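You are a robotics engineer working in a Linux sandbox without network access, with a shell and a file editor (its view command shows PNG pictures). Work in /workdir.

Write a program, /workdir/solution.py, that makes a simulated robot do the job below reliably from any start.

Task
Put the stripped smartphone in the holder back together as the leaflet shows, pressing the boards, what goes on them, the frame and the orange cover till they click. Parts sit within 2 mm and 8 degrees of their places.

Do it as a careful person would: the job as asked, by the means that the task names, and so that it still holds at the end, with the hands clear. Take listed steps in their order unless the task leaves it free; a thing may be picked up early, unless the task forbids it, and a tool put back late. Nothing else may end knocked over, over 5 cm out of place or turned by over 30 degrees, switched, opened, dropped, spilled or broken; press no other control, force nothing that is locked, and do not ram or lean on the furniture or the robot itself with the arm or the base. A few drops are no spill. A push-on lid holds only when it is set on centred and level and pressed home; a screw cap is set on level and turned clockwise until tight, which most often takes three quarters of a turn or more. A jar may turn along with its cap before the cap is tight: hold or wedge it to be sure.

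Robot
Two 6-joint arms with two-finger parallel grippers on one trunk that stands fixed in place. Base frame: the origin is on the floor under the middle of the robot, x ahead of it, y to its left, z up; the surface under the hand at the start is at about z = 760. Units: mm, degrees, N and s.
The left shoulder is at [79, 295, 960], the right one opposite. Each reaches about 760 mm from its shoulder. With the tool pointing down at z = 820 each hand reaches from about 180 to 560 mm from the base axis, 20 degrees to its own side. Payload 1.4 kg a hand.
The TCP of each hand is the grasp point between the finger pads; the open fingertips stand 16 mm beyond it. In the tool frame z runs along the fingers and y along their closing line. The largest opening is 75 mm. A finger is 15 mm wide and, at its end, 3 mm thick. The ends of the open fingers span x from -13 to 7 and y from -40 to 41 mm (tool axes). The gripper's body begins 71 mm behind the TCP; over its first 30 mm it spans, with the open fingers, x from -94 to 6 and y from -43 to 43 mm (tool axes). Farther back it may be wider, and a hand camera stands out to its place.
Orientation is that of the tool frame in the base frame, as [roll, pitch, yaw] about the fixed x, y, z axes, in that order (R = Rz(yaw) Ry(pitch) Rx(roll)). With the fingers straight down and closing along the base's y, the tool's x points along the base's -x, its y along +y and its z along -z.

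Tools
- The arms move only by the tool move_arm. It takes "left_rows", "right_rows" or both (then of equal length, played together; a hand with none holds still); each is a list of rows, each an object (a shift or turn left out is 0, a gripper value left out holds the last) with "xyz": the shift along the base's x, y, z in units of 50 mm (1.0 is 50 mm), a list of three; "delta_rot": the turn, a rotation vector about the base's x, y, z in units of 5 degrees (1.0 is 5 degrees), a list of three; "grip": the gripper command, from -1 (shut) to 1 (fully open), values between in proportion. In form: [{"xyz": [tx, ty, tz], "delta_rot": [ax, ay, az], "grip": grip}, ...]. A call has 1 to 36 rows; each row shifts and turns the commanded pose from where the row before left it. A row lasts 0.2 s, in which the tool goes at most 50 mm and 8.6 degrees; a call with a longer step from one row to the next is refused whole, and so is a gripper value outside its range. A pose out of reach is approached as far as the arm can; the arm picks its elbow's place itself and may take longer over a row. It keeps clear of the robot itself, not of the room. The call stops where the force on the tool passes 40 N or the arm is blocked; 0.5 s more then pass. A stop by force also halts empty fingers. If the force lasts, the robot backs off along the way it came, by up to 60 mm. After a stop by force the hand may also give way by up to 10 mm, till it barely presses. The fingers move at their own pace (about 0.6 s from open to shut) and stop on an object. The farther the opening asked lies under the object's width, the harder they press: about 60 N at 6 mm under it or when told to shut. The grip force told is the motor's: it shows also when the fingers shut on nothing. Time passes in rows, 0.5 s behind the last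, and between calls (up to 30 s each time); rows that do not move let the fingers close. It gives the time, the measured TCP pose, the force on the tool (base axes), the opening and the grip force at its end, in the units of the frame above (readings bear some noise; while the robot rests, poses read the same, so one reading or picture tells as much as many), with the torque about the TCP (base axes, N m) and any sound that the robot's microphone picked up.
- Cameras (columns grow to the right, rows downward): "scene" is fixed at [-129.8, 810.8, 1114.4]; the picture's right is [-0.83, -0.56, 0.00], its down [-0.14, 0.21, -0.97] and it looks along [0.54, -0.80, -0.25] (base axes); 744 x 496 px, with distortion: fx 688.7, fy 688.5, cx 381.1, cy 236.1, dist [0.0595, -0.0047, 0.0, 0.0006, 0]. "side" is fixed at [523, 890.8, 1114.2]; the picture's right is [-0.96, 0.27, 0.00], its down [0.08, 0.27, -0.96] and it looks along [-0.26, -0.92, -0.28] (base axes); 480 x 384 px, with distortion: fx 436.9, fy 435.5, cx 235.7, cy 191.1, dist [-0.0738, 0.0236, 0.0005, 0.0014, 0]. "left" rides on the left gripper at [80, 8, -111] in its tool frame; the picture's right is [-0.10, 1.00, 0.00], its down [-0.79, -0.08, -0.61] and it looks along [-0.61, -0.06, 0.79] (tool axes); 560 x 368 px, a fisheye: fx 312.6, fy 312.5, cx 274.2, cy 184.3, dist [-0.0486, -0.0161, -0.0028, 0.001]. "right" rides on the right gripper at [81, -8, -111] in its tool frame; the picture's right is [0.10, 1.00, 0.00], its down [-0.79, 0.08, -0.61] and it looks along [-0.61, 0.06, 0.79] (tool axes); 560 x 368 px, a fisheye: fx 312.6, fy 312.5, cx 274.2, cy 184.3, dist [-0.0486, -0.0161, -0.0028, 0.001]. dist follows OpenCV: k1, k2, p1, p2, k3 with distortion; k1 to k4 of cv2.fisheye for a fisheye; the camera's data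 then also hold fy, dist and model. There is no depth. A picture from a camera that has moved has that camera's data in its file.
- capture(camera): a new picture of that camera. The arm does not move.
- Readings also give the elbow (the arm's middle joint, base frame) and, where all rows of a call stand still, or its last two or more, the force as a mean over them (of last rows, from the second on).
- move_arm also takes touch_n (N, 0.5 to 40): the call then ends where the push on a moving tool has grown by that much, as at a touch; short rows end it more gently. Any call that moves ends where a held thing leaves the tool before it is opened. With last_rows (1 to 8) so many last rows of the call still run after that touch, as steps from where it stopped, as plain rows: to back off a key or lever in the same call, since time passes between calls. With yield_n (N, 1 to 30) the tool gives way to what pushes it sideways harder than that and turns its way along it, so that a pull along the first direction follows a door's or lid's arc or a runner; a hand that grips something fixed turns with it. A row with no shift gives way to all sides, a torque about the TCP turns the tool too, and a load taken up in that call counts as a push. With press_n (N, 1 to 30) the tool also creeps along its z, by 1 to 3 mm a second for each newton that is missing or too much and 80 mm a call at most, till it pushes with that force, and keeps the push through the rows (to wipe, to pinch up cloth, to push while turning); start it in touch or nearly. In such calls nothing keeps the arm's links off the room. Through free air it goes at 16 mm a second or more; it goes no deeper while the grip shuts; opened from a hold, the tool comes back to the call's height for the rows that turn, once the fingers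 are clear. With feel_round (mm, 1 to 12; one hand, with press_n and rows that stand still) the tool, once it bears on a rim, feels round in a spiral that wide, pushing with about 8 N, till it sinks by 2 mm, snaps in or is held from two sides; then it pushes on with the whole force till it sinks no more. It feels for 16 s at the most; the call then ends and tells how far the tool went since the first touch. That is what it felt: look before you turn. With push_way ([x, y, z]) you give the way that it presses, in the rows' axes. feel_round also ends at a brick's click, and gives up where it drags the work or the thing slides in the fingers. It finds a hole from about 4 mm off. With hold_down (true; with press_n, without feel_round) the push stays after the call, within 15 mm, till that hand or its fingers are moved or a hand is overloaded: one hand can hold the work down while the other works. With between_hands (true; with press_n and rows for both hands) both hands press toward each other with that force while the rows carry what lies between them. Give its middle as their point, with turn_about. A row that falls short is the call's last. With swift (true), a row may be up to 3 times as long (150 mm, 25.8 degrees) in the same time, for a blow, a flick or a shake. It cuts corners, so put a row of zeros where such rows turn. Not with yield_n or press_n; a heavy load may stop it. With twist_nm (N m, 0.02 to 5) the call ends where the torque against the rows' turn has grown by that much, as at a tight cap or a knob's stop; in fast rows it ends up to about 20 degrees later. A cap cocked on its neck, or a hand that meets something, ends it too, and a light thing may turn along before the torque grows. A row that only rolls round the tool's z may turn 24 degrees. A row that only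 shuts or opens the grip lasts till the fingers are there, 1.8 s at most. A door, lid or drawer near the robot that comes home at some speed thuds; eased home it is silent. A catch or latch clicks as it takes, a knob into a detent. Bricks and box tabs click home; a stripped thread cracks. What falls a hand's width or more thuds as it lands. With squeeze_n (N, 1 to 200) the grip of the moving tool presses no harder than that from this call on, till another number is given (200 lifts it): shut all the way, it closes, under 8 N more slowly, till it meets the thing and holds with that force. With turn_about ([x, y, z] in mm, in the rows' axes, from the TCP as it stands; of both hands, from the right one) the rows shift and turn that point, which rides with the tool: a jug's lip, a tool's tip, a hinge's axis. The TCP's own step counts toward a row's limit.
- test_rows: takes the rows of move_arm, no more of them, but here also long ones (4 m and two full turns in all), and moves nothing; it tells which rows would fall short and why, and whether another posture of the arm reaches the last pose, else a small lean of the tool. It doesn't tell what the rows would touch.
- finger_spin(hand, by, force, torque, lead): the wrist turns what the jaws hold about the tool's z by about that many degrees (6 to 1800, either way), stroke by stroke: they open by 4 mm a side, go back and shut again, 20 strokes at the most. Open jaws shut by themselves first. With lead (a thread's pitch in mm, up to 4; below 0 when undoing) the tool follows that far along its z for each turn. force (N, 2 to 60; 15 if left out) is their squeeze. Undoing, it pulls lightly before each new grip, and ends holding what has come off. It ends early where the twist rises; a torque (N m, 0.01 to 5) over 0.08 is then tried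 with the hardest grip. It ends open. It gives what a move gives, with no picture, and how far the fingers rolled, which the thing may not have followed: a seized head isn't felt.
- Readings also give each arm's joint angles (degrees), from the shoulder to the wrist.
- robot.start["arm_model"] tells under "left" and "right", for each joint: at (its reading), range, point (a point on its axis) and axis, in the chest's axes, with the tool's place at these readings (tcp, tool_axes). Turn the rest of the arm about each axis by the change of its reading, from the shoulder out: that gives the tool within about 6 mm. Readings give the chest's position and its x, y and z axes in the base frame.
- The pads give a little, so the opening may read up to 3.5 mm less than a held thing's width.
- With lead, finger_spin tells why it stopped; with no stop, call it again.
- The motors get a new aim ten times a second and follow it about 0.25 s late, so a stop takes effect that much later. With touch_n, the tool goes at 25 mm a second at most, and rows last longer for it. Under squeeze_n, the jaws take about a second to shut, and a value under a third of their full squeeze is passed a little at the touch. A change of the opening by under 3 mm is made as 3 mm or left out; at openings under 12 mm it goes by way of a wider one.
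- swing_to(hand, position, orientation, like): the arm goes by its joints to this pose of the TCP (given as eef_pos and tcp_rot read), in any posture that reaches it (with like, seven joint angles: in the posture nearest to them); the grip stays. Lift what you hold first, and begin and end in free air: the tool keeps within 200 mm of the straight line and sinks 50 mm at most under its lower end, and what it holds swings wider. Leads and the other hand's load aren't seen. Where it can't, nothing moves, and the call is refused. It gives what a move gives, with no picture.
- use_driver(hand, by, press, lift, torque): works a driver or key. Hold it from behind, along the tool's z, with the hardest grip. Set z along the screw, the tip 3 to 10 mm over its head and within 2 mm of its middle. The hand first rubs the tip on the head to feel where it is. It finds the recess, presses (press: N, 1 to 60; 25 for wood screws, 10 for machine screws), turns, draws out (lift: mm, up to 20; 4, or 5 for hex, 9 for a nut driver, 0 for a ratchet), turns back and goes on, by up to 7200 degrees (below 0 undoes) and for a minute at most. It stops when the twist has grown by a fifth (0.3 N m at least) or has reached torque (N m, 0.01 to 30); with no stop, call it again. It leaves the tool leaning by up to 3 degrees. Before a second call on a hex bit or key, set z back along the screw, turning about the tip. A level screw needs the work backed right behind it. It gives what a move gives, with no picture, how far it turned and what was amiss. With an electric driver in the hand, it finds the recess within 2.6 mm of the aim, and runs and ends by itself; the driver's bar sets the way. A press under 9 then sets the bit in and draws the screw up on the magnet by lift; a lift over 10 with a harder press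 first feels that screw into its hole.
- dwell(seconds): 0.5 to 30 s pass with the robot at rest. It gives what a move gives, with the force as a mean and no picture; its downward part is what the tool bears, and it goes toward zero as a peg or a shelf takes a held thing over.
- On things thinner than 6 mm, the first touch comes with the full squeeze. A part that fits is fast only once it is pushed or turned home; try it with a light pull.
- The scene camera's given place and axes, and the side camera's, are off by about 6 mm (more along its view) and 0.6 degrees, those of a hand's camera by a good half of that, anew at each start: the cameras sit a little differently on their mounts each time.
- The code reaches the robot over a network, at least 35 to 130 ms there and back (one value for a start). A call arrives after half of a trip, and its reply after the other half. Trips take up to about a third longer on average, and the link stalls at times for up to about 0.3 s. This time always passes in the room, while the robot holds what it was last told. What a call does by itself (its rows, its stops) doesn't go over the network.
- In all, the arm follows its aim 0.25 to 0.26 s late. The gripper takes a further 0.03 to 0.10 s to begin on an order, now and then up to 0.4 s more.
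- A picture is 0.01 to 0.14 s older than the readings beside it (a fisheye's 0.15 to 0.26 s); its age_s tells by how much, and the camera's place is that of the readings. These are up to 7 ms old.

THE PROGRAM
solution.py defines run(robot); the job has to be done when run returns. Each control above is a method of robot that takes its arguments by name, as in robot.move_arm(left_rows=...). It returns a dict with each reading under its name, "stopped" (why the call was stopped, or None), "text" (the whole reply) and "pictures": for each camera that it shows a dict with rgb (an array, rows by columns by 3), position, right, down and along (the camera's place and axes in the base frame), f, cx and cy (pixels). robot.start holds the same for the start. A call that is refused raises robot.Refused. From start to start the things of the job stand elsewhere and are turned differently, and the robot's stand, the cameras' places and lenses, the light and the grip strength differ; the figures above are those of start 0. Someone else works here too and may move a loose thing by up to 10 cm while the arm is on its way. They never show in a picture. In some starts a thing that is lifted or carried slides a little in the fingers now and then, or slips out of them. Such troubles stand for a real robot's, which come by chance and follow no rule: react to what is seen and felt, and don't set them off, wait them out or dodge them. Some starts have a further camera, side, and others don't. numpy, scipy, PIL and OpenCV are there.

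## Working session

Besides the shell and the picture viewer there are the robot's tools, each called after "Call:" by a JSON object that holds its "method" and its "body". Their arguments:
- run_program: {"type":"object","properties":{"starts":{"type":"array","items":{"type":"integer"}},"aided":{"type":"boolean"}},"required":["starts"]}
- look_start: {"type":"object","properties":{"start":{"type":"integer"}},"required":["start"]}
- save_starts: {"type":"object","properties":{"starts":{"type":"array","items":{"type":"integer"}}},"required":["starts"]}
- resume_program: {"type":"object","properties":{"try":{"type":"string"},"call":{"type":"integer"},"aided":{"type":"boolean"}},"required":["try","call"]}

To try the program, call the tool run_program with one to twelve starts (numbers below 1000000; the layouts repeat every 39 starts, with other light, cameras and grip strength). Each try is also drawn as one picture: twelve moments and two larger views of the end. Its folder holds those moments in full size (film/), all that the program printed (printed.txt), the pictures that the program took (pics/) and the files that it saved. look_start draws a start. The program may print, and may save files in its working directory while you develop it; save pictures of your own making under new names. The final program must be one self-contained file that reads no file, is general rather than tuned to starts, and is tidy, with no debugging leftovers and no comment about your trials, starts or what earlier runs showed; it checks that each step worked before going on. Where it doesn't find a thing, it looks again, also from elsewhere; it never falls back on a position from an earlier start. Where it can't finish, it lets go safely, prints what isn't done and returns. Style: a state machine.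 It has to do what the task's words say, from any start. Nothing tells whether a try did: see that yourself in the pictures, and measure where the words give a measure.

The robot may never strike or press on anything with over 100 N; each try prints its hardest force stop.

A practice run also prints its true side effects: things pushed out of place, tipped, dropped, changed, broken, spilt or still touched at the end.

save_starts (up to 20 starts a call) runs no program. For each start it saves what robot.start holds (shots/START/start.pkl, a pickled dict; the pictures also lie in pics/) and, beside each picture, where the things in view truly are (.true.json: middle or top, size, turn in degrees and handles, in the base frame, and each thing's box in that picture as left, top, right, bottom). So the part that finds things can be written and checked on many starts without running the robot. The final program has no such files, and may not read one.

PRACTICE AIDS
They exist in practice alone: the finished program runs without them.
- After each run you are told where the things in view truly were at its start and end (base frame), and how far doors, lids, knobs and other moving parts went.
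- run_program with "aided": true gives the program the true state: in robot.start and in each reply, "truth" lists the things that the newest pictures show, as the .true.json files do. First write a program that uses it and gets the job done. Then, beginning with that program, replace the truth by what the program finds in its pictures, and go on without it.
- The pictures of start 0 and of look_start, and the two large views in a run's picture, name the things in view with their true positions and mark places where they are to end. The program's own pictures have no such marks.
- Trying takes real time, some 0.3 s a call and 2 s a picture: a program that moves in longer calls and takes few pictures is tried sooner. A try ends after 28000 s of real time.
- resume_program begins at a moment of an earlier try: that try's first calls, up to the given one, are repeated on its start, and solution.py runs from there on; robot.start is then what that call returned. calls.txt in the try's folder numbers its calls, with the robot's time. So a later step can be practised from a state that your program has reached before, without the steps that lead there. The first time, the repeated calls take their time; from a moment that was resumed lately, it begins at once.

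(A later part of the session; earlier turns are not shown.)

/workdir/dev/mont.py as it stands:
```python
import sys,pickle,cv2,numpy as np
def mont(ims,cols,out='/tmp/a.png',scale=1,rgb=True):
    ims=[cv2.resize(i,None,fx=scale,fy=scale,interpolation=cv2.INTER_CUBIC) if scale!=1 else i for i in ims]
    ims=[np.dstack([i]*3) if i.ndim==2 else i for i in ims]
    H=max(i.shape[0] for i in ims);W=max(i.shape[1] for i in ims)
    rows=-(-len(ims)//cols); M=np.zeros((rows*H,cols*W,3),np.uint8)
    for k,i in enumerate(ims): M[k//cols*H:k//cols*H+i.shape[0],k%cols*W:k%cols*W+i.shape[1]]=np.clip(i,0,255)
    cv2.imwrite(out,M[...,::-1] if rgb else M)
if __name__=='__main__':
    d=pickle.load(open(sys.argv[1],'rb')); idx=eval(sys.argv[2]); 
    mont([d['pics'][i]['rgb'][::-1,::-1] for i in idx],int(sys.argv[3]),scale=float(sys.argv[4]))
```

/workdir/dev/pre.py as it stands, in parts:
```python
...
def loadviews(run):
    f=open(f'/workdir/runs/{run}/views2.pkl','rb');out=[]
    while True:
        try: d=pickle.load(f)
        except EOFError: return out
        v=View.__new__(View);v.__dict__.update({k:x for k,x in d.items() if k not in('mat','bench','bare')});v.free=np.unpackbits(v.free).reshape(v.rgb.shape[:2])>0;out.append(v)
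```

Call:
{"method": "run_program", "body": {"starts": [196,197,198,199,200,201,202,203,204,205,206,207]}}

```text
start 196: the program ran to its end; ended at 1111 s after 818 calls; force stops 0; side effects: none; picture: runs/032_start196/film.png
truly, at the start (base frame, mm): earpiece middle [578.0, 23.0, 769.0], turned 29.0 degrees; selfie camera middle [580.0, 136.0, 769.0], turned -137.0 degrees; headphone module middle [416.0, -3.0, 769.0], turned -114.0 degrees; vibration motor middle [326.0, 218.0, 769.0], turned -169.0 degrees; slim battery middle [347.0, -63.0, 769.0], turned -174.0 degrees; logic board middle [525.0, 225.0, 776.0], turned -90.0 degrees; charging board middle [540.0, -45.0, 776.0], turned -90.0 degrees; main camera middle [365.0, 255.0, 769.0], turned 62.0 degrees; wide camera middle [432.0, 260.0, 769.0], turned 174.0 degrees; shield can middle [360.0, 225.0, 775.0], turned -90.0 degrees; sim reader middle [360.0, 105.0, 775.0], turned -90.0 degrees; loudspeaker middle [569.0, -141.0, 769.0], turned 120.0 degrees; link strip middle [407.0, -88.0, 769.0], turned 84.0 degrees; connector clip middle [413.0, 15.0, 775.0], turned -90.0 degrees; mid frame middle [516.0, 355.0, 771.0], turned -56.0 degrees; rear cover middle [481.0, -211.0, 771.0], turned 93.0 degrees
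truly, at the end (base frame, mm): vibration motor middle [527.0, 35.0, 788.0], turned -165.0 degrees; slim battery middle [510.0, 75.0, 788.0], turned -90.0 degrees; logic board middle [510.0, 121.0, 788.0], turned -89.0 degrees; charging board middle [504.0, 36.0, 788.0], turned -91.0 degrees; main camera middle [497.0, 131.0, 791.0], turned 0.0 degrees; wide camera middle [522.0, 131.0, 790.0], turned 180.0 degrees; shield can middle [499.0, 112.0, 789.0], turned -91.0 degrees; sim reader middle [523.0, 113.0, 789.0], turned -88.0 degrees; link strip middle [511.0, 75.0, 790.0], turned 90.0 degrees; connector clip middle [511.0, 110.0, 793.0], turned -89.0 degrees; mid frame middle [510.0, 90.0, 790.0], turned -90.0 degrees; rear cover middle [510.0, 90.0, 792.0], turned -90.0 degrees; job board middle [455.0, 90.0, 766.0], turned -90.0 degrees; picture frame strut middle [525.0, -576.0, 798.0], turned to 0.0 degrees (shut -88.0, open 0.0); phone chassis middle [510.0, 90.0, 785.0], turned -90.0 degrees; phone holder middle [510.0, 83.0, 775.0], turned -90.0 degrees
truly, parts that move: picture frame strut turns from -88 (shut) to 0 (open) degrees: 0 at the start, 0 to 0 on the way, 0 at the end
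The phone is assembled.

start 197: the program ran to its end; ended at 1843 s after 1262 calls; force stops 0; side effects: none; picture: runs/032_start197/film.png
truly, at the start (base frame, mm): earpiece middle [484.0, -223.0, 769.0], turned 69.0 degrees; selfie camera middle [391.0, -156.0, 769.0], turned 73.0 degrees; headphone module middle [336.0, -49.0, 769.0], turned -8.0 degrees; vibration motor middle [295.0, -149.0, 769.0], turned 94.0 degrees; slim battery middle [377.0, -290.0, 769.0], turned 175.0 degrees; logic board middle [475.0, 125.0, 776.0], turned -90.0 degrees; charging board middle [490.0, -145.0, 776.0], turned -90.0 degrees; main camera middle [265.0, 84.0, 767.0], turned 83.0 degrees; wide camera middle [385.0, -221.0, 769.0], turned 96.0 degrees; shield can middle [310.0, 125.0, 775.0], turned -90.0 degrees; sim reader middle [310.0, 5.0, 775.0], turned -90.0 degrees; loudspeaker middle [331.0, 115.0, 769.0], turned 173.0 degrees; link strip middle [358.0, -95.0, 769.0], turned -5.0 degrees; connector clip middle [363.0, -85.0, 775.0], turned -90.0 degrees; mid frame middle [313.0, 206.0, 771.0], turned 156.0 degrees; rear cover middle [496.0, -342.0, 769.0], turned 36.0 degrees
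truly, at the end (base frame, mm): earpiece middle [460.0, 51.0, 788.0], turned 90.0 degrees; selfie camera middle [442.0, 49.0, 789.0], turned 145.0 degrees; headphone module middle [477.0, 48.0, 788.0], turned 90.0 degrees; vibration motor middle [477.0, -65.0, 788.0], turned 65.0 degrees; slim battery middle [460.0, -25.0, 788.0], turned -90.0 degrees; logic board middle [460.0, 20.0, 788.0], turned -90.0 degrees; charging board middle [454.0, -64.0, 788.0], turned -89.0 degrees; main camera middle [448.0, 30.0, 791.0], turned -1.0 degrees; wide camera middle [472.0, 31.0, 790.0], turned 89.0 degrees; shield can middle [349.0, -17.0, 773.0], turned 0.0 degrees; sim reader middle [473.0, 12.0, 789.0], turned -89.0 degrees; loudspeaker middle [447.0, -64.0, 790.0], turned 89.0 degrees; link strip middle [358.0, -95.0, 769.0], turned -5.0 degrees; connector clip middle [363.0, -85.0, 775.0], turned -90.0 degrees; mid frame middle [313.0, 206.0, 771.0], turned 156.0 degrees; rear cover middle [496.0, -343.0, 769.0], turned 35.0 degrees
CRASH go
    try: job.run()
         ~~~~~~~^^
  File "/workdir/dev/src/70_job.py", line 48, in run
    state = getattr(self, state.name.lower())()
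  File "/workdir/dev/src/70_job.py", line 243, in audit
    del self.planners[part]
        ~~~~~~~~~~~~~^^^^^^
KeyError: <sol.Part object at 0x7f7aa803b890>

start 198: the program ran to its end; ended at 1522 s after 1076 calls; force stops 1, the hardest at 40 N; side effects: none; picture: runs/032_start198/film.png
truly, at the start (base frame, mm): earpiece middle [434.0, 54.0, 769.0], turned 150.0 degrees; selfie camera middle [410.0, -225.0, 769.0], turned -22.0 degrees; headphone module middle [409.0, -20.0, 769.0], turned -89.0 degrees; vibration motor middle [622.0, -150.0, 769.0], turned 135.0 degrees; slim battery middle [419.0, -297.0, 769.0], turned 141.0 degrees; logic board middle [575.0, 75.0, 776.0], turned -90.0 degrees; charging board middle [590.0, -195.0, 776.0], turned -90.0 degrees; main camera middle [445.0, -19.0, 769.0], turned 14.0 degrees; wide camera middle [378.0, -221.0, 769.0], turned 84.0 degrees; shield can middle [410.0, 75.0, 775.0], turned -90.0 degrees; sim reader middle [410.0, -45.0, 775.0], turned -90.0 degrees; loudspeaker middle [363.0, -31.0, 766.0], turned 165.0 degrees; link strip middle [512.0, 124.0, 769.0], turned -173.0 degrees; connector clip middle [463.0, -135.0, 775.0], turned -90.0 degrees; mid frame middle [505.0, 199.0, 771.0], turned 177.0 degrees; rear cover middle [611.0, -311.0, 771.0], turned 41.0 degrees
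truly, at the end (base frame, mm): earpiece middle [560.0, 1.0, 788.0], turned 90.0 degrees; selfie camera middle [543.0, 0.0, 788.0], turned -89.0 degrees; headphone module middle [577.0, -2.0, 788.0], turned -90.0 degrees; slim battery middle [560.0, -75.0, 788.0], turned -90.0 degrees; logic board middle [560.0, -30.0, 788.0], turned -90.0 degrees; charging board middle [554.0, -114.0, 788.0], turned -90.0 degrees; main camera middle [547.0, -20.0, 791.0], turned -91.0 degrees; wide camera middle [572.0, -19.0, 790.0], turned 89.0 degrees; shield can middle [548.0, -38.0, 789.0], turned -90.0 degrees; sim reader middle [573.0, -38.0, 789.0], turned -89.0 degrees; loudspeaker middle [547.0, -114.0, 790.0], turned 90.0 degrees; link strip middle [561.0, -75.0, 790.0], turned -90.0 degrees; connector clip middle [561.0, -41.0, 793.0], turned -89.0 degrees; mid frame middle [560.0, -60.0, 790.0], turned -90.0 degrees; rear cover middle [560.0, -60.0, 792.0], turned -90.0 degrees; job board middle [505.0, -60.0, 766.0], turned -90.0 degrees
The phone is assembled.

start 199: the program ran to its end; ended at 1313 s after 968 calls; force stops 0; side effects: none; picture: runs/032_start199/film.png
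truly, at the start (base frame, mm): earpiece middle [239.0, -95.0, 769.0], turned 141.0 degrees; selfie camera middle [259.0, 274.0, 769.0], turned -8.0 degrees; headphone module middle [242.0, 89.0, 769.0], turned 87.0 degrees; vibration motor middle [347.0, -72.0, 769.0], turned 177.0 degrees; slim battery middle [242.0, -5.0, 769.0], turned 69.0 degrees; logic board middle [425.0, 225.0, 776.0], turned -90.0 degrees; charging board middle [440.0, -45.0, 776.0], turned -90.0 degrees; main camera middle [298.0, -102.0, 769.0], turned 30.0 degrees; wide camera middle [329.0, 406.0, 769.0], turned 25.0 degrees; shield can middle [260.0, 225.0, 775.0], turned -90.0 degrees; sim reader middle [260.0, 105.0, 775.0], turned -90.0 degrees; loudspeaker middle [332.0, 226.0, 769.0], turned -19.0 degrees; link strip middle [389.0, -254.0, 763.0], turned -15.0 degrees; connector clip middle [313.0, 15.0, 775.0], turned -90.0 degrees; mid frame middle [282.0, 339.0, 771.0], turned 14.0 degrees; rear cover middle [424.0, -132.0, 771.0], turned 8.0 degrees
truly, at the end (base frame, mm): selfie camera middle [393.0, 150.0, 788.0], turned 0.0 degrees; headphone module middle [427.0, 148.0, 788.0], turned -90.0 degrees; slim battery middle [411.0, 75.0, 788.0], turned -90.0 degrees; logic board middle [410.0, 121.0, 788.0], turned -89.0 degrees; charging board middle [404.0, 36.0, 788.0], turned -90.0 degrees; main camera middle [398.0, 131.0, 791.0], turned 1.0 degrees; wide camera middle [422.0, 131.0, 790.0], turned 1.0 degrees; shield can middle [399.0, 112.0, 789.0], turned -90.0 degrees; sim reader middle [424.0, 113.0, 789.0], turned -90.0 degrees; loudspeaker middle [397.0, 36.0, 790.0], turned -90.0 degrees; link strip middle [412.0, 75.0, 790.0], turned 91.0 degrees; connector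 clip middle [412.0, 110.0, 793.0], turned -91.0 degrees; mid frame middle [410.0, 90.0, 790.0], turned -90.0 degrees; rear cover middle [410.0, 90.0, 792.0], turned -90.0 degrees; picture frame strut middle [425.0, -576.0, 798.0], turned to 0.0 degrees (shut -88.0, open 0.0); job board middle [355.0, 90.0, 766.0], turned -90.0 degrees
truly, parts that move: picture frame strut turns from -88 (shut) to 0 (open) degrees: 0 at the start, 0 to 0 on the way, 0 at the end
The phone is assembled.

start 200: the program ran to its end; ended at 1748 s after 1315 calls; force stops 0; side effects: none; picture: runs/032_start200/film.png
truly, at the start (base frame, mm): earpiece middle [399.0, 136.0, 769.0], turned -83.0 degrees; selfie camera middle [390.0, 23.0, 769.0], turned -38.0 degrees; headphone module middle [591.0, 99.0, 769.0], turned 37.0 degrees; vibration motor middle [483.0, 110.0, 769.0], turned 39.0 degrees; slim battery middle [401.0, -228.0, 769.0], turned 119.0 degrees; logic board middle [575.0, 125.0, 776.0], turned -90.0 degrees; charging board middle [590.0, -145.0, 776.0], turned -90.0 degrees; main camera middle [448.0, 114.0, 769.0], turned -175.0 degrees; wide camera middle [502.0, -1.0, 769.0], turned 92.0 degrees; shield can middle [410.0, 125.0, 775.0], turned -90.0 degrees; sim reader middle [410.0, 5.0, 775.0], turned -90.0 degrees; loudspeaker middle [358.0, -138.0, 763.0], turned -29.0 degrees; link strip middle [431.0, -132.0, 769.0], turned 14.0 degrees; connector clip middle [463.0, -85.0, 775.0], turned -90.0 degrees; mid frame middle [513.0, 207.0, 771.0], turned -158.0 degrees; rear cover middle [537.0, -261.0, 771.0], turned -112.0 degrees
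truly, at the end (base frame, mm): earpiece middle [560.0, 51.0, 788.0], turned -90.0 degrees; slim battery middle [560.0, -25.0, 788.0], turned -90.0 degrees; logic board middle [560.0, 20.0, 788.0], turned -90.0 degrees; charging board middle [554.0, -64.0, 788.0], turned -90.0 degrees; main camera middle [547.0, 30.0, 791.0], turned 180.0 degrees; wide camera middle [572.0, 31.0, 790.0], turned 90.0 degrees; shield can middle [548.0, 12.0, 789.0], turned -91.0 degrees; sim reader middle [573.0, 12.0, 789.0], turned -89.0 degrees; loudspeaker middle [547.0, -64.0, 790.0], turned -89.0 degrees; link strip middle [561.0, -25.0, 790.0], turned -88.0 degrees; connector clip middle [561.0, 9.0, 793.0], turned -87.0 degrees; mid frame middle [560.0, -10.0, 790.0], turned -90.0 degrees; rear cover middle [560.0, -10.0, 792.0], turned -90.0 degrees
The phone is assembled.

start 201: the program ran to its end; ended at 1525 s after 1021 calls; force stops 0; side effects: none; picture: runs/032_start201/film.png
truly, at the start (base frame, mm): earpiece middle [307.0, 141.0, 769.0], turned -158.0 degrees; selfie camera middle [456.0, 75.0, 769.0], turned 114.0 degrees; headphone module middle [212.0, -38.0, 764.0], turned 90.0 degrees; vibration motor middle [299.0, 22.0, 769.0], turned -17.0 degrees; slim battery middle [243.0, -256.0, 769.0], turned -157.0 degrees; logic board middle [425.0, 75.0, 776.0], turned -90.0 degrees; charging board middle [440.0, -195.0, 776.0], turned -90.0 degrees; main camera middle [394.0, 118.0, 769.0], turned -16.0 degrees; wide camera middle [334.0, 195.0, 769.0], turned 168.0 degrees; shield can middle [260.0, 75.0, 775.0], turned -90.0 degrees; sim reader middle [260.0, -45.0, 775.0], turned -90.0 degrees; loudspeaker middle [248.0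, -196.0, 769.0], turned 131.0 degrees; link strip middle [329.0, -297.0, 769.0], turned 94.0 degrees; connector clip middle [313.0, -135.0, 775.0], turned -90.0 degrees; mid frame middle [416.0, 224.0, 771.0], turned -125.0 degrees; rear cover middle [472.0, -317.0, 771.0], turned -14.0 degrees
truly, at the end (base frame, mm): earpiece middle [410.0, 1.0, 788.0], turned -90.0 degrees; vibration motor middle [427.0, -115.0, 788.0], turned 6.0 degrees; slim battery middle [410.0, -75.0, 788.0], turned -90.0 degrees; logic board middle [410.0, -30.0, 788.0], turned -90.0 degrees; charging board middle [404.0, -114.0, 788.0], turned -90.0 degrees; main camera middle [398.0, -20.0, 791.0], turned -91.0 degrees; wide camera middle [422.0, -19.0, 790.0], turned -180.0 degrees; shield can middle [399.0, -38.0, 789.0], turned -90.0 degrees; sim reader middle [423.0, -38.0, 789.0], turned -90.0 degrees; loudspeaker middle [397.0, -114.0, 790.0], turned 89.0 degrees; link strip middle [411.0, -75.0, 790.0], turned 90.0 degrees; connector clip middle [411.0, -41.0, 793.0], turned -91.0 degrees; mid frame middle [410.0, -60.0, 790.0], turned -90.0 degrees; rear cover middle [410.0, -60.0, 792.0], turned -90.0 degrees; job board middle [355.0, -60.0, 766.0], turned -90.0 degrees; phone chassis middle [410.0, -60.0, 785.0], turned -90.0 degrees
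The phone is assembled.

start 202: the program ran to its end; ended at 2300 s after 1684 calls; force stops 0; side effects: none; picture: runs/032_start202/film.png
truly, at the start (base frame, mm): earpiece middle [575.0, 58.0, 769.0], turned 164.0 degrees; selfie camera middle [389.0, 232.0, 769.0], turned 40.0 degrees; headphone module middle [457.0, 252.0, 769.0], turned -72.0 degrees; vibration motor middle [388.0, 16.0, 769.0], turned -179.0 degrees; slim battery middle [340.0, -267.0, 769.0], turned 46.0 degrees; logic board middle [525.0, 75.0, 776.0], turned -90.0 degrees; charging board middle [540.0, -195.0, 776.0], turned -90.0 degrees; main camera middle [421.0, 212.0, 769.0], turned 87.0 degrees; wide camera middle [574.0, -32.0, 769.0], turned -10.0 degrees; shield can middle [360.0, 75.0, 775.0], turned -90.0 degrees; sim reader middle [360.0, -45.0, 775.0], turned -90.0 degrees; loudspeaker middle [437.0, -221.0, 769.0], turned 175.0 degrees; link strip middle [403.0, -295.0, 769.0], turned 73.0 degrees; connector clip middle [413.0, -135.0, 775.0], turned -90.0 degrees; mid frame middle [548.0, 271.0, 770.0], turned 180.0 degrees; rear cover middle [551.0, -368.0, 771.0], turned -39.0 degrees
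truly, at the end (base frame, mm): earpiece middle [507.0, 8.0, 788.0], turned 90.0 degrees; selfie camera middle [490.0, 6.0, 788.0], turned -180.0 degrees; headphone module middle [524.0, 4.0, 788.0], turned -90.0 degrees; slim battery middle [507.0, -68.0, 788.0], turned -90.0 degrees; logic board middle [507.0, -23.0, 788.0], turned -90.0 degrees; main camera middle [494.0, -13.0, 791.0], turned 89.0 degrees; wide camera middle [519.0, -13.0, 790.0], turned 89.0 degrees; shield can middle [495.0, -32.0, 789.0], turned -91.0 degrees; sim reader middle [520.0, -31.0, 789.0], turned -91.0 degrees; link strip middle [508.0, -69.0, 790.0], turned -91.0 degrees; connector clip middle [508.0, -34.0, 793.0], turned -89.0 degrees; mid frame middle [507.0, -54.0, 790.0], turned -91.0 degrees; rear cover middle [507.0, -54.0, 792.0], turned -90.0 degrees; job board middle [455.0, -59.0, 766.0], turned -90.0 degrees; phone chassis middle [507.0, -54.0, 785.0], turned -90.0 degrees; phone holder middle [507.0, -61.0, 775.0], turned -91.0 degrees
The phone is assembled.

start 203: the program ran to its end; ended at 1775 s after 1272 calls; force stops 0; side effects: none; picture: runs/032_start203/film.png
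truly, at the start (base frame, mm): earpiece middle [406.0, 50.0, 769.0], turned -177.0 degrees; selfie camera middle [418.0, -153.0, 769.0], turned 40.0 degrees; headphone module middle [448.0, -155.0, 769.0], turned -63.0 degrees; vibration motor middle [433.0, 287.0, 769.0], turned -117.0 degrees; slim battery middle [380.0, -82.0, 769.0], turned 138.0 degrees; logic board middle [575.0, 225.0, 776.0], turned -90.0 degrees; charging board middle [590.0, -45.0, 776.0], turned -90.0 degrees; main camera middle [478.0, 315.0, 769.0], turned -17.0 degrees; wide camera middle [406.0, 302.0, 769.0], turned 130.0 degrees; shield can middle [410.0, 225.0, 775.0], turned -90.0 degrees; sim reader middle [410.0, 105.0, 775.0], turned -90.0 degrees; loudspeaker middle [463.0, 98.0, 769.0], turned 119.0 degrees; link strip middle [367.0, 45.0, 766.0], turned 103.0 degrees; connector clip middle [463.0, 15.0, 775.0], turned -90.0 degrees; mid frame middle [587.0, 392.0, 771.0], turned -90.0 degrees; rear cover middle [555.0, -215.0, 771.0], turned 86.0 degrees
truly, at the end (base frame, mm): vibration motor middle [577.0, 35.0, 788.0], turned -113.0 degrees; slim battery middle [560.0, 75.0, 788.0], turned -90.0 degrees; logic board middle [560.0, 121.0, 788.0], turned -90.0 degrees; charging board middle [554.0, 36.0, 788.0], turned -89.0 degrees; main camera middle [547.0, 131.0, 791.0], turned 180.0 degrees; wide camera middle [572.0, 131.0, 790.0], turned 90.0 degrees; shield can middle [548.0, 112.0, 789.0], turned -87.0 degrees; sim reader middle [573.0, 112.0, 789.0], turned -89.0 degrees; loudspeaker middle [547.0, 36.0, 790.0], turned 92.0 degrees; link strip middle [561.0, 71.0, 790.0], turned -88.0 degrees; connector clip middle [561.0, 110.0, 793.0], turned -89.0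 degrees; mid frame middle [560.0, 90.0, 790.0], turned -90.0 degrees; rear cover middle [560.0, 90.0, 792.0], turned -90.0 degrees; job board middle [505.0, 90.0, 766.0], turned -90.0 degrees; picture frame strut middle [575.0, -576.0, 798.0], turned to 0.0 degrees (shut -88.0, open 0.0); phone chassis middle [560.0, 90.0, 785.0], turned -90.0 degrees
truly, parts that move: picture frame strut turns from -88 (shut) to 0 (open) degrees: 0 at the start, 0 to 0 on the way, 0 at the end
Not done: link strip

start 204: the program ran to its end; ended at 1241 s after 890 calls; force stops 0; side effects: none; picture: runs/032_start204/film.png
truly, at the start (base frame, mm): earpiece middle [576.0, 38.0, 769.0], turned -174.0 degrees; headphone module middle [565.0, 368.0, 769.0], turned 43.0 degrees; vibration motor middle [310.0, 284.0, 763.0], turned -26.0 degrees; slim battery middle [355.0, -10.0, 769.0], turned 29.0 degrees; logic board middle [525.0, 275.0, 776.0], turned -90.0 degrees; charging board middle [540.0, 5.0, 776.0], turned -90.0 degrees; main camera middle [443.0, 441.0, 769.0], turned 71.0 degrees; wide camera middle [324.0, 246.0, 769.0], turned 101.0 degrees; shield can middle [360.0, 275.0, 775.0], turned -90.0 degrees; sim reader middle [360.0, 155.0, 775.0], turned -90.0 degrees; loudspeaker middle [427.0, 29.0, 769.0], turned 16.0 degrees; link strip middle [393.0, 154.0, 769.0], turned 134.0 degrees; connector clip middle [413.0, 65.0, 775.0], turned -90.0 degrees; mid frame middle [570.0, 458.0, 769.0], turned -25.0 degrees; rear cover middle [480.0, -165.0, 771.0], turned 106.0 degrees; job board middle [455.0, 140.0, 766.0], turned -90.0 degrees
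truly, at the end (base frame, mm): slim battery middle [511.0, 125.0, 788.0], turned -90.0 degrees; logic board middle [510.0, 171.0, 788.0], turned -89.0 degrees; mid frame middle [510.0, 140.0, 790.0], turned -90.0 degrees; rear cover middle [510.0, 140.0, 792.0], turned -90.0 degrees; job board middle [455.0, 140.0, 766.0], turned -90.0 degrees; picture frame strut middle [525.0, -526.0, 798.0], turned to 0.0 degrees (shut -88.0, open 0.0); phone chassis middle [510.0, 140.0, 785.0], turned -90.0 degrees; phone holder middle [510.0, 133.0, 775.0], turned -90.0 degrees; picture frame middle [603.0, -526.0, 818.0], turned 90.0 degrees
truly, parts that move: picture frame strut turns from -88 (shut) to 0 (open) degrees: 0 at the start, 0 to 0 on the way, 0 at the end
The phone is assembled.

start 205: the program ran to its end; ended at 1352 s after 920 calls; force stops 0; side effects: none; picture: runs/032_start205/film.png
truly, at the start (base frame, mm): earpiece middle [468.0, 273.0, 769.0], turned -139.0 degrees; selfie camera middle [352.0, 0.0, 769.0], turned 159.0 degrees; headphone module middle [402.0, 139.0, 769.0], turned -16.0 degrees; vibration motor middle [309.0, 100.0, 769.0], turned 55.0 degrees; slim battery middle [285.0, -214.0, 769.0], turned -70.0 degrees; logic board middle [475.0, 125.0, 776.0], turned -90.0 degrees; charging board middle [490.0, -145.0, 776.0], turned -90.0 degrees; main camera middle [276.0, 123.0, 769.0], turned 68.0 degrees; wide camera middle [461.0, 168.0, 769.0], turned 142.0 degrees; shield can middle [310.0, 125.0, 775.0], turned -90.0 degrees; sim reader middle [310.0, 5.0, 775.0], turned -90.0 degrees; loudspeaker middle [518.0, 118.0, 769.0], turned -83.0 degrees; link strip middle [380.0, -283.0, 769.0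], turned -86.0 degrees; connector clip middle [363.0, -85.0, 775.0], turned -90.0 degrees; mid frame middle [352.0, 263.0, 771.0], turned 158.0 degrees; rear cover middle [450.0, -255.0, 771.0], turned -90.0 degrees
truly, at the end (base frame, mm): earpiece middle [460.0, 52.0, 788.0], turned -90.0 degrees; headphone module middle [477.0, 49.0, 788.0], turned -90.0 degrees; vibration motor middle [478.0, -64.0, 788.0], turned -2.0 degrees; slim battery middle [460.0, -24.0, 788.0], turned -90.0 degrees; logic board middle [460.0, 21.0, 788.0], turned -91.0 degrees; charging board middle [454.0, -63.0, 788.0], turned -90.0 degrees; main camera middle [448.0, 31.0, 791.0], turned 89.0 degrees; wide camera middle [472.0, 32.0, 790.0], turned 90.0 degrees; shield can middle [448.0, 13.0, 789.0], turned -90.0 degrees; sim reader middle [473.0, 13.0, 789.0], turned -89.0 degrees; loudspeaker middle [447.0, -63.0, 790.0], turned -89.0 degrees; link strip middle [461.0, -24.0, 790.0], turned -91.0 degrees; connector clip middle [354.0, -92.0, 770.0], turned -34.0 degrees; mid frame middle [460.0, -9.0, 790.0], turned -90.0 degrees; rear cover middle [460.0, -9.0, 792.0], turned -90.0 degrees; job board middle [405.0, -10.0, 766.0], turned -90.0 degrees
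Not done: connector clip

start 206: the program ran to its end; ended at 1321 s after 957 calls; force stops 1, the hardest at 40 N; side effects: none; picture: runs/032_start206/film.png
truly, at the start (base frame, mm): earpiece middle [411.0, 409.0, 769.0], turned 139.0 degrees; selfie camera middle [340.0, 33.0, 769.0], turned -53.0 degrees; headphone module middle [577.0, 64.0, 769.0], turned 12.0 degrees; vibration motor middle [426.0, 317.0, 769.0], turned -160.0 degrees; slim battery middle [474.0, -50.0, 769.0], turned 32.0 degrees; logic board middle [525.0, 275.0, 776.0], turned -90.0 degrees; charging board middle [540.0, 5.0, 776.0], turned -90.0 degrees; main camera middle [566.0, 343.0, 769.0], turned 132.0 degrees; wide camera middle [305.0, 351.0, 765.0], turned 120.0 degrees; shield can middle [360.0, 275.0, 775.0], turned -90.0 degrees; sim reader middle [360.0, 155.0, 775.0], turned -90.0 degrees; loudspeaker middle [329.0, 275.0, 769.0], turned 16.0 degrees; link strip middle [396.0, -110.0, 769.0], turned 51.0 degrees; connector clip middle [413.0, 65.0, 775.0], turned -90.0 degrees; mid frame middle [500.0, 385.0, 771.0], turned -90.0 degrees; rear cover middle [551.0, -176.0, 771.0], turned 79.0 degrees
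truly, at the end (base frame, mm): slim battery middle [510.0, 125.0, 788.0], turned -90.0 degrees; logic board middle [510.0, 171.0, 788.0], turned -90.0 degrees; charging board middle [504.0, 86.0, 788.0], turned -90.0 degrees; main camera middle [497.0, 181.0, 791.0], turned -90.0 degrees; wide camera middle [522.0, 181.0, 790.0], turned 0.0 degrees; shield can middle [499.0, 162.0, 789.0], turned -91.0 degrees; sim reader middle [523.0, 163.0, 789.0], turned -91.0 degrees; loudspeaker middle [497.0, 86.0, 790.0], turned 90.0 degrees; link strip middle [511.0, 125.0, 790.0], turned 90.0 degrees; connector clip middle [511.0, 160.0, 793.0], turned -92.0 degrees; mid frame middle [510.0, 140.0, 790.0], turned -90.0 degrees; rear cover middle [510.0, 140.0, 792.0], turned -90.0 degrees; job board middle [455.0, 140.0, 766.0], turned -90.0 degrees; phone chassis middle [510.0, 140.0, 785.0], turned -90.0 degrees; phone holder middle [510.0, 133.0, 775.0], turned -90.0 degrees; picture frame middle [603.0, -526.0, 818.0], turned 90.0 degrees
The phone is assembled.

start 207: the program ran to its end; ended at 2413 s after 1596 calls; force stops 0; side effects: none; picture: runs/032_start207/film.png
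truly, at the start (base frame, mm): earpiece middle [596.0, 167.0, 769.0], turned 163.0 degrees; selfie camera middle [357.0, -74.0, 763.0], turned 37.0 degrees; headphone module middle [425.0, 140.0, 769.0], turned -168.0 degrees; vibration motor middle [423.0, 8.0, 769.0], turned 10.0 degrees; slim battery middle [478.0, -232.0, 769.0], turned 115.0 degrees; logic board middle [575.0, 125.0, 776.0], turned -90.0 degrees; charging board middle [590.0, -145.0, 776.0], turned -90.0 degrees; main camera middle [558.0, 274.0, 769.0], turned 67.0 degrees; wide camera middle [527.0, 316.0, 769.0], turned 162.0 degrees; shield can middle [410.0, 125.0, 775.0], turned -90.0 degrees; sim reader middle [410.0, 5.0, 775.0], turned -90.0 degrees; loudspeaker middle [438.0, 39.0, 769.0], turned 148.0 degrees; link strip middle [375.0, -203.0, 766.0], turned 144.0 degrees; connector clip middle [463.0, -85.0, 775.0], turned -90.0 degrees; mid frame middle [465.0, 306.0, 771.0], turned 103.0 degrees; rear cover middle [587.0, -341.0, 771.0], turned 67.0 degrees
truly, at the end (base frame, mm): earpiece middle [559.0, 51.0, 788.0], turned -90.0 degrees; headphone module middle [576.0, 48.0, 788.0], turned 90.0 degrees; slim battery middle [560.0, -25.0, 788.0], turned -90.0 degrees; logic board middle [560.0, 20.0, 788.0], turned -89.0 degrees; charging board middle [554.0, -64.0, 788.0], turned -90.0 degrees; main camera middle [547.0, 30.0, 791.0], turned -90.0 degrees; wide camera middle [571.0, 31.0, 790.0], turned 0.0 degrees; shield can middle [548.0, 12.0, 789.0], turned -88.0 degrees; sim reader middle [381.0, 26.0, 768.0], turned 57.0 degrees; loudspeaker middle [547.0, -64.0, 790.0], turned -89.0 degrees; link strip middle [561.0, -25.0, 790.0], turned 89.0 degrees; connector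 clip middle [561.0, 9.0, 793.0], turned -90.0 degrees; mid frame middle [560.0, -10.0, 790.0], turned -90.0 degrees; rear cover middle [560.0, -10.0, 792.0], turned -90.0 degrees
Not done: sim reader
```

```bash
cd /workdir/dev; python sm.py '032*'; cat lg; cat sm.py | head -30
```

```text
196 he self:EpIc(67) ea vi char:apIc(107) lo si sh wi ma lo ba link:apIcPc(74) co mi re
197 he se earp:pXEpILpIc(250) vibr:ppIc(64) char:apIc(66) lo si shie:pXEpLEpIcPcRcPcRcpXcpIcPcRcPcRcpXcpLpIcPcRcPcRcpLp#(700) wi main:ESEpLpIc(183) lo ba link:a(5) self:c(8) link:a(21)
198 he se ea vi char:apIc(60) lo si sh wi main:ppIc(74) loud:EpLpEEpIc(186) ba link:ap!XEpIcPc(112) co mid :pLpIc(131) rear:pLpIc(94)
199 he self:pEEpIc(86) ea vi char:apIc(69) lo sim :pIcRcPc(155) sh wide:EpIc(74) ma lo batt:pLpIc(103) link:apIcPcPc(112) co mi re
200 head:pEpIc(130) se earp:pLpI!XLpIc(228) vi char:apIc(82) lo sim :pIcPc(110) sh wide:ppIc(91) main:pESpIc(121) loud:EpIc(76) batt:pIc(112) link:apIcPcPc(117) co mid :pLpIc(155) re
201 head:EpXEpXEpLEpLEpIc(278) self:EpIcRc(158) ea vi char:apIc(77) lo si sh wi ma lo ba link:apIcPc(74) co mid :pIc(122) re
202 he se earp:pXE!XEpIc(104) vi char:a(16) head:cEEpLEpLEpIc(203) char:apIc(82) lo si sh wide:EpIc(69) ma loud:pEEpIc(90) ba link:a(5) earp:cRc(30) link:apIcPc(80) co mid :EpLpIc(110) rear:ppXEppLpILpILpILpIc(887)
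203 he se ea vi char:apIc(79) lo sim :pIcPcRcpIcPc(188) shie:pIcPc(175) wi ma lo ba link:aEpIcESEESE#(231) co mid :ppLpILpIc(292) rear:pLpIc(105)
204 head:pEEpIc(121) se earp:pLpIc(97) vibr:EpIc(79) char:apIc(70) lo si sh wide:EpIc(64) ma lo ba link:apIcPc(71) co mid :pXEpIc(90) rear:pLpIc(107)
205 he se ea vi char:apIc(70) lo si sh wi main:EpIc(68) lo ba link:apIcPc(65) conn:pXESESSES#(250) mid :pLpIc(126) re
206 head:pLpIc(135) se ea vi char:apIc(64) lo si sh wide:EpLEpLEpIc(189) main:ppIc(59) lo batt:pLpIc(108) link:apIcPc(76) co mi rear:pLpIc(91)
207 head:pI!XLpIc(128) self:EpIc(78) earp:pLpIc(95) vibr:pLpILppIc(330) char:apIc(75) lo sim :pEEpLEpLEpLEpLEpLEpLEpLEpLEpp#(559) shie:pXEpLEpIcRcRcPcpIcPc(294) wide:EpIc(94) ma lo ba link:apIcPc(62) co mid :pIc(173) rear:EpLpIc(122)
#!/bin/bash
# lg RUN [from-regex] [lines]
sed -n "/${2:-CALIB}/,\$p" /workdir/runs/$1/log.txt | grep -v "== NEXT" | sed 's/ cpu [0-9]*//; s/  */ /g; s/\[ /[/g' | head -${3:-400}
"""sm.py 'RUN*' [part]: one line a run: for each part the states it went through and its time"""
import sys,glob,re
ab=dict(PICK='p',INSERT='I',CHECK='c',PRESS='P',RUB='R',LAY_DOWN='L',EXAMINE='E',SURVEY='S',RECOVER='X',PLAN='',NEXT='',FINISH='F',REVIEW='V',CALIBRATE='')
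for d in sorted(glob.glob('/workdir/runs/'+sys.argv[1])):
    out=[];cur=None
    for l in open(d+'/log.txt'):
        m=re.match(r'== (\w+) (.*) t ([\d.]+)',l)
        if m:
            st,p,t=m[1],m[2][:4],float(m[3])
            if st=='NEXT': continue
            if p!=cur: out.append([p,'',t]);cur=p
            out[-1][1]+=ab.get(st,st[0].lower())
        elif l.startswith('TROUBLE'): out[-1][1]+='!'
        elif l.startswith('SKIP'): out[-1][1]+='#'
        elif l.startswith('END'): out.append(['end','',float(l.split()[2])])
    print(d.split('start')[-1],' '.join(f'{a[0]}:{a[1]}({b[2]-a[2]:.0f})' if a[1] not in('pIc','pIcPc') or b[2]-a[2]>110 else a[0][:2] for a,b in zip(out,out[1:]) if a[0]!='None'))
```

```bash
cd /workdir/dev; ./lg 032_start197 "PLAN shield" 125 | cut -c1-150 | grep -vE "dragged|near share| q \[|settled|fits"
```

```text
== PLAN shield can t 714.6
 hold ('left', 1, 0, 1) -2.2 (0, 0) False
== PICK shield can t 714.6
 spot 0.55 [0.47 0. 0. 0. 0. 1.34]
 at grasp 5 [-0.25 1.47 0.04 -0.44 -0.25 -1.52] [33.38 23.52 121.62 27.69 95.34 30.82]
 missed -11.15 53.4 None
== RECOVER shield can t 736.7
== EXAMINE shield can t 738.5
 examined shield can -0.02 0.0 [-149.04 126.49 7.03 0. -127.29 -127.29]
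== PLAN shield can t 749.1
 hold ('left', 0, -90, -5) 9.2 (0, 0) [-110. 0. 0. 0. -0. -60.]
== PICK shield can t 749.1
 spot 0.3 [-0.16 0. -1.63 -0. 5.36 0. ]
 at grasp 2 [-0.44 -1.14 0.74 -1.04 -0.52 -2.08] [20.85 18.69 138.5 7.82 51.91 -65.4 ]
 held share 0.74 like 0.23 [0. 0.06 -0. -0.38 0.03 -0.06]
 shut -0.9 out -0.13 2.1
== LAY_DOWN shield can t 768.3
 opened 10.0 0.0 [0.2 -0.29 0. ] {'snap': 3, 'pop': 0}
== PLAN shield can t 782.0
== EXAMINE shield can t 782.0
 examined shield can 0.66 0.0 [-110.59 0.68 0. 0. 0. 30. ]
== PLAN shield can t 792.8
 hold ('right', 1, 0, 1) -1.7 (0, 0) False
== PICK shield can t 792.8
 spot 0.78 [0.96 0.26 -0. -0. -0. -6.64]
 at grasp 3 [0.79 -1.19 -0.36 -0.1 0.12 -0.78] [44.28 42.75 90.49 38.48 91.48 12.17]
 held share 0.71 like 0.05 [0.03 -0. 1.35 0.17 2.45 -0.35]
 shut -0.15 out 0.98 2.1
== INSERT shield can t 816.0
 held share 0.60 like 0.31 [0.04 -0. -0.32 0.25 1.53 -0.45]
 landed 2 [-0.52 0.01 3.47] -> [-0.22 -1.93 0.22] yaw -0.6
 cornered [-1. -1.] [0.27 -0.18 0.11] yaw -0.5
 level [-0.1 -0.36 0.13 0.68 -0.03 -0.26]
 opened 8.85 0.0 [-0.11 -0. -0.11] {'snap': 3, 'pop': 0}
== CHECK shield can t 841.9
 sight shield can score 0.49 [-0.54 0.22 0.24 6.99 3.97 3.12]
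== PRESS shield can t 848.7
 pressed [-2.1 -1.6 21.5] False [-3.38 -0.77 0.39]
 pressed [-1.9 -1.1 23.4] False [-4.79 -1.9 -1.18]
== CHECK shield can t 861.9
 sight shield can score 0.62 [-0.83 0.43 0.45 9.82 4.27 2.59]
== RUB shield can t 868.8
 rubbed [1. -0.93] [1.98 -3.19 -0.06]
== CHECK shield can t 885.3
 sight shield can score 0.55 [-0.54 0.39 0.21 4.32 4.7 0.84]
== PRESS shield can t 892.3
 pressed [0.5 0.8 21.1] False [-4.64 -1.48 -0.65]
 pressed [1.2 0.3 25.1] False [-5.27 -0.52 -1.51]
== CHECK shield can t 910.8
 sight shield can score 0.65 [-0.51 0.28 0.56 11.3 3.86 1.87]
== RUB shield can t 917.8
 rubbed [0.79 -1. ] [1.07 -2.2 -0.38]
 rubbed [0.79 -1. ] [5.11 -8.24 -0.58]
== CHECK shield can t 933.4
 sight shield can score 0.65 [-0.43 0.23 0.53 10.15 4.76 3. ]
== PLAN shield can t 940.4
 hold ('right', 1, 0, 0) -3.5 (0, 0) [-110. 0. 0. 0. 0. 0.]
== PICK shield can t 940.4
 spot on holder 0.75 0.79 [-0.14 -0.2 0.08 0.08 0.43 -0.65]
 at grasp 8 [-0.67 -0.33 0.56 -0.53 -0.85 1.08] [33.03 69.79 35.72 71.59 81.19 30.6 ]
 missed 0.05 40.6 None
== RECOVER shield can t 961.8
 lift short 8.05 15
== CHECK shield can t 965.0
 sight shield can score 0.57 [-0.2 2.69 0.75 -2.33 2.3 1.82]
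== PLAN shield can t 972.1
 hold ('left', 1, 0, 2) -1.1 (0, 0) False
== PICK shield can t 972.1
 spot on holder 0.74 0.38 [0.44 -1.66 -0.02 1.64 1.03 -1.85]
 at grasp 4 [-0.17 1.52 0.37 -3.34 -0.94 -5.27] [36.53 50.51 70.94 45.49 99.47 32.84]
 held share 0.82 like 0.24 [0.01 0.21 0.09 0.2 1.51 -0.51]
 shut -0.25 out 1.84 2.1
== INSERT shield can t 996.7
 held share 0.82 like 0.17 [0.04 -0.23 -0.09 0.26 0.55 -0.19]
 landed 2 [-0.08 0.7 3.01] -> [-0.1 1.23 -0.19] yaw 0.1
 cornered [-1. 1.] [0.16 -0.85 -0.16] yaw 0.4
 level [-0.2 -0.12 0.68 -0.45 -0.45 0.14]
 opened 8.65 0.0 [0.1 0. -0.2] {'snap': 3, 'pop': 0}
== CHECK shield can t 1022.1
 sight shield can score 0.76 [-0.33 -0.32 0.38 -0.32 3.05 -0.69]
== PRESS shield can t 1027.9
 pressed [-0.2 -0.2 22.3] False [-3.93 1.25 0.4 ]
 pressed [-1.6 1.3 24.5] False [-5.33 1.39 -1.16]
== CHECK shield can t 1044.6
 sight shield can score 0.79 [-0.45 -0.35 0.28 -1.8 4.57 -2.08]
== RUB shield can t 1051.8
 rubbed [1. 0.62] [1.12 1.17 -0.65]
 rubbed [1. 0.62] [1.62 1.47 -0.74]
 rubbed [1. 0.62] [5.96 4.28 -0.14]
== CHECK shield can t 1067.0
 sight shield can score 0.85 [0.59 -0.38 0.01 -0.01 0.01 0.1 ]
== PRESS shield can t 1073.6
 pressed [0.1 -0.5 23.6] False [-1.68 3.34 -0.52]
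 pressed [-1.2 1. 27.5] False [-2.54 3.51 -2.95]
== CHECK shield can t 1089.3
 sight shield can score 0.81 [-0.37 0.06 1.25 -2.03 3.64 -1.44]
== RUB shield can t 1096.2
 rubbed [1. 0.11] [1.9 1.89 -0.57]
 rubbed [1. 0.11] [4.18 1.82 -0.86]
```

```bash
cd /workdir/dev; ./lg 032_start205 "PLAN connector" 30 | cut -c1-150| grep -vE "dragged| q \[|settled|fits|found"; ./lg 032_start207 "PLAN sim" 34 | cut -c1-150 | grep -vE "dragged| q \[|settled|fits|found";  ./lg 032_start207 "PLAN shield" 14 | cut -c1-150; cat ov.py | head -30; cat vs.py
```

```text
== PLAN connector clip t 914.7
 hold ('left', 0, -90, 1) -3.4 (0, 0) False
== PICK connector clip t 914.7
 spot 0.92 [-0.46 -0.3 0. 0. 0. 0. ]
 near share 0.62 like 0.42 [0.01 -0.47 0. -0. -0. 0.67]
 near share 0.64 like 0.44 [0.14 0.09 0. -0. 0. -0.34]
 at grasp 2 [0.39 -1.52 0.84 0.19 0.2 -0.16] [53.14 58.86 57.91 55.23 84.49 -33.21]
 held share 0.38 like 0.36 [-0.25 -0.03 3.54 0.58 -0.34 -0.59]
 shut -0.8 out -3.58 1.0
 near share 0.62 like 0.33 [0.21 -0.64 0. -0. 0. -3.98]
 at grasp 10 [0.6 -0.31 -1.56 -0.77 -0.08 -4.02] [53.06 57.66 59.73 54.52 84.5 -33.18]
 missed -29.8 22.4 stopped in row 2 (left hand): the held thing left the tool; the commanded pose is now the measured one
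== RECOVER connector clip t 954.2
== EXAMINE connector clip t 956.0
 not here [-99.83 -75.05 8.61]
== SURVEY connector clip t 965.6
== PLAN connector clip t 1000.9
== EXAMINE connector clip t 1000.9
 not here [-224.3 282.27 -4.2 ]
== SURVEY connector clip t 1027.9
== SURVEY connector clip t 1063.0
== PLAN connector clip t 1107.2
== PLAN sim reader t 836.8
 hold ('left', 1, 0, 4) -0.2 (0, 0) False
== PICK sim reader t 836.8
 spot -0.72 [-6.33 0. 0. 0. 0. -2.68]
== EXAMINE sim reader t 843.7
 examined sim reader 1.00 0.0 [-151.67 -36.65 3.7 31.18 177.29 0. ]
== EXAMINE sim reader t 855.1
 examined sim reader 1.19 0.0 [-151.93 -36.44 3.7 147.41 103.32 0. ]
== PLAN sim reader t 871.9
 hold ('right', 0, 90, -21) 20.5 (0, 0) [-150.93 -21.6 7.55 -87.76 23.51 -23.51]
== PICK sim reader t 871.9
 spot 1.43 [4.49 -1.03 -0. -0. -0. -4.02]
 near share 0.82 like 0.78 [0.64 -0.07 -0. -0. 0. 0.13]
 near share 0.90 like 0.72 [-0.64 0.91 -0. -0. -0. -0.24]
 at grasp 10 [0.55 -0.98 -1.2 -0.59 1.74 0. ] [54.57 39.91 113.78 13.28 122.66 -109.8 ]
 held share 0.96 like 0.32 [0. 0.48 -2.86 -0.45 0.01 -0.03]
 shut -0.9 out -2.48 2.1
== LAY_DOWN sim reader t 911.8
 opened 9.9 0.1 [-0.09 0.19 0.1 ] {'snap': 2, 'pop': 0}
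== PLAN sim reader t 939.0
== EXAMINE sim reader t 939.0
 examined sim reader 1.35 0.0 [-147.53 -17.28 3.7 41.49 175.17 0. ]
== PLAN sim reader t 953.5
 hold ('right', 0, -90, -14) 20.5 (0, 0) [-150. -21.85 7.55 -90.01 0. -0. ]
== PICK sim reader t 953.5
 spot 1.38 [-0.08 0.78 -0. -0. -0. -2.68]
 (bench share 0.42 174.48 call 673 )
 near share 0.96 like 0.60 [-0.58 0.47 -0. -0. 0. 0.17]
 (bench share 0.43 180.25 call 678 )
 near share 0.91 like 0.57 [1.07 1.43 -0. -0.01 0. -0.84]
 at grasp 4 [0.83 -1.17 -1.96 0.73 0.02 1.09] [33.29 30.97 120.6 -10.49 71.68 -21.28]
 (bench share 0.44 184.01 call 680 )
 held share 0.74 like 0.60 [-0.02 0.01 -1.75 0.1 -0.36 -0.2 ]
 shut -1.3 out -4.55 2.1
== PLAN shield can t 1396.2
 hold ('left', 1, 0, 3) -0.7 (0, 0) False
== PICK shield can t 1396.2
 spot 0.9 [0.7 -1.64 0. 0. 0. 1.34]
 (bench share 0.45 162.48 call 884 )
 near share 0.35 like 0.09 [0.53 -0.97 0. 0. -0. -4.46]
 near share 0.42 like 0.11 [2.14 -1.03 0. -0. 0. 3.71]
 at grasp 4 [1.74 0.59 -0.77 1.8 -0.19 3.16] [30.21 25.11 122.73 3.31 102.27 18.58]
 missed -11.15 53.9 None
== RECOVER shield can t 1425.1
== EXAMINE shield can t 1426.9
 examined shield can 0.21 0.0 [-149.93 128.67 7.03 89.89 -5.26 -5.26]
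== PLAN shield can t 1441.3
 hold ('right', 0, 90, -5) -0.7 (0, 0) [-150. -20. 0. 0. -0. 30.]
"""ov.py RUN n n .. [RUN n ..]: plain and overlaid zooms of the views with these call numbers"""
from over import *
PT={p.name:p for p in make_parts()};ims=[]
for a in sys.argv[1:]:
    if 'start' in a: V={v.n:v for v in loadviews(a)};continue
    v=V[int(a)];p=PT[v.tag[1]];pose_=getattr(v,'part',Bench().seat(p));k=150/int(max(30,p.radius*2.6))
    ims+=[draw(v,p,pose_,k,plain=True),draw(v,p,pose_,k)]
mont(ims,6)
"""vs.py RUN n n .. [RUN n ..]: the middle of the views with these call numbers"""
from pre import *
from mont import mont
ims=[];full='-f' in sys.argv
for a in sys.argv[1:]:
    if a=='-f': continue
    if 'start' in a: V={v.n:v for v in loadviews(a)};continue
    im=V[int(a)].rgb;im=cv2.resize(im,None,fx=.8,fy=.8,interpolation=cv2.INTER_AREA) if full else cv2.resize(im[95:275,160:385],None,fx=2,fy=2,interpolation=cv2.INTER_CUBIC)
    im=np.clip(im*1.3,0,255).astype(np.uint8);cv2.putText(im,a,(2,13),0,.5,(255,255,0),1);ims.append(im)
mont(ims,4)
```

```bash
cd /workdir/dev; cat > lv.py <<'EOF'
"""lv.py RUN part [k0 k1]: call numbers of the views of a part"""
from pre import *
V=[v for v in loadviews(sys.argv[1]) if v.tag[1] and v.tag[1].startswith(sys.argv[2])]
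print(*[f'{v.n}{"h"*(v.held is not None)}' for v in V][slice(*map(int,sys.argv[3:])) if sys.argv[3:] else slice(None)])
EOF
python lv.py 032_start197 shield 0 8; python lv.py 032_start205 conn 0 10; python lv.py 032_start207 shield 0 8; python lv.py 032_start207 sim 0 8
```

```text
523 526 532 537 539 541 543 546
651 655 658 660h 672 677 679 681 706 706
874 884 889 894 896 898 901 905
609 611 613 615 617 619 621 624
```

```bash
cd /workdir/dev; python vs.py 032_start197 523 526 532 537 032_start205 655 658 660 672 032_start207 884 889 894 611
```

```text
(no output)
```

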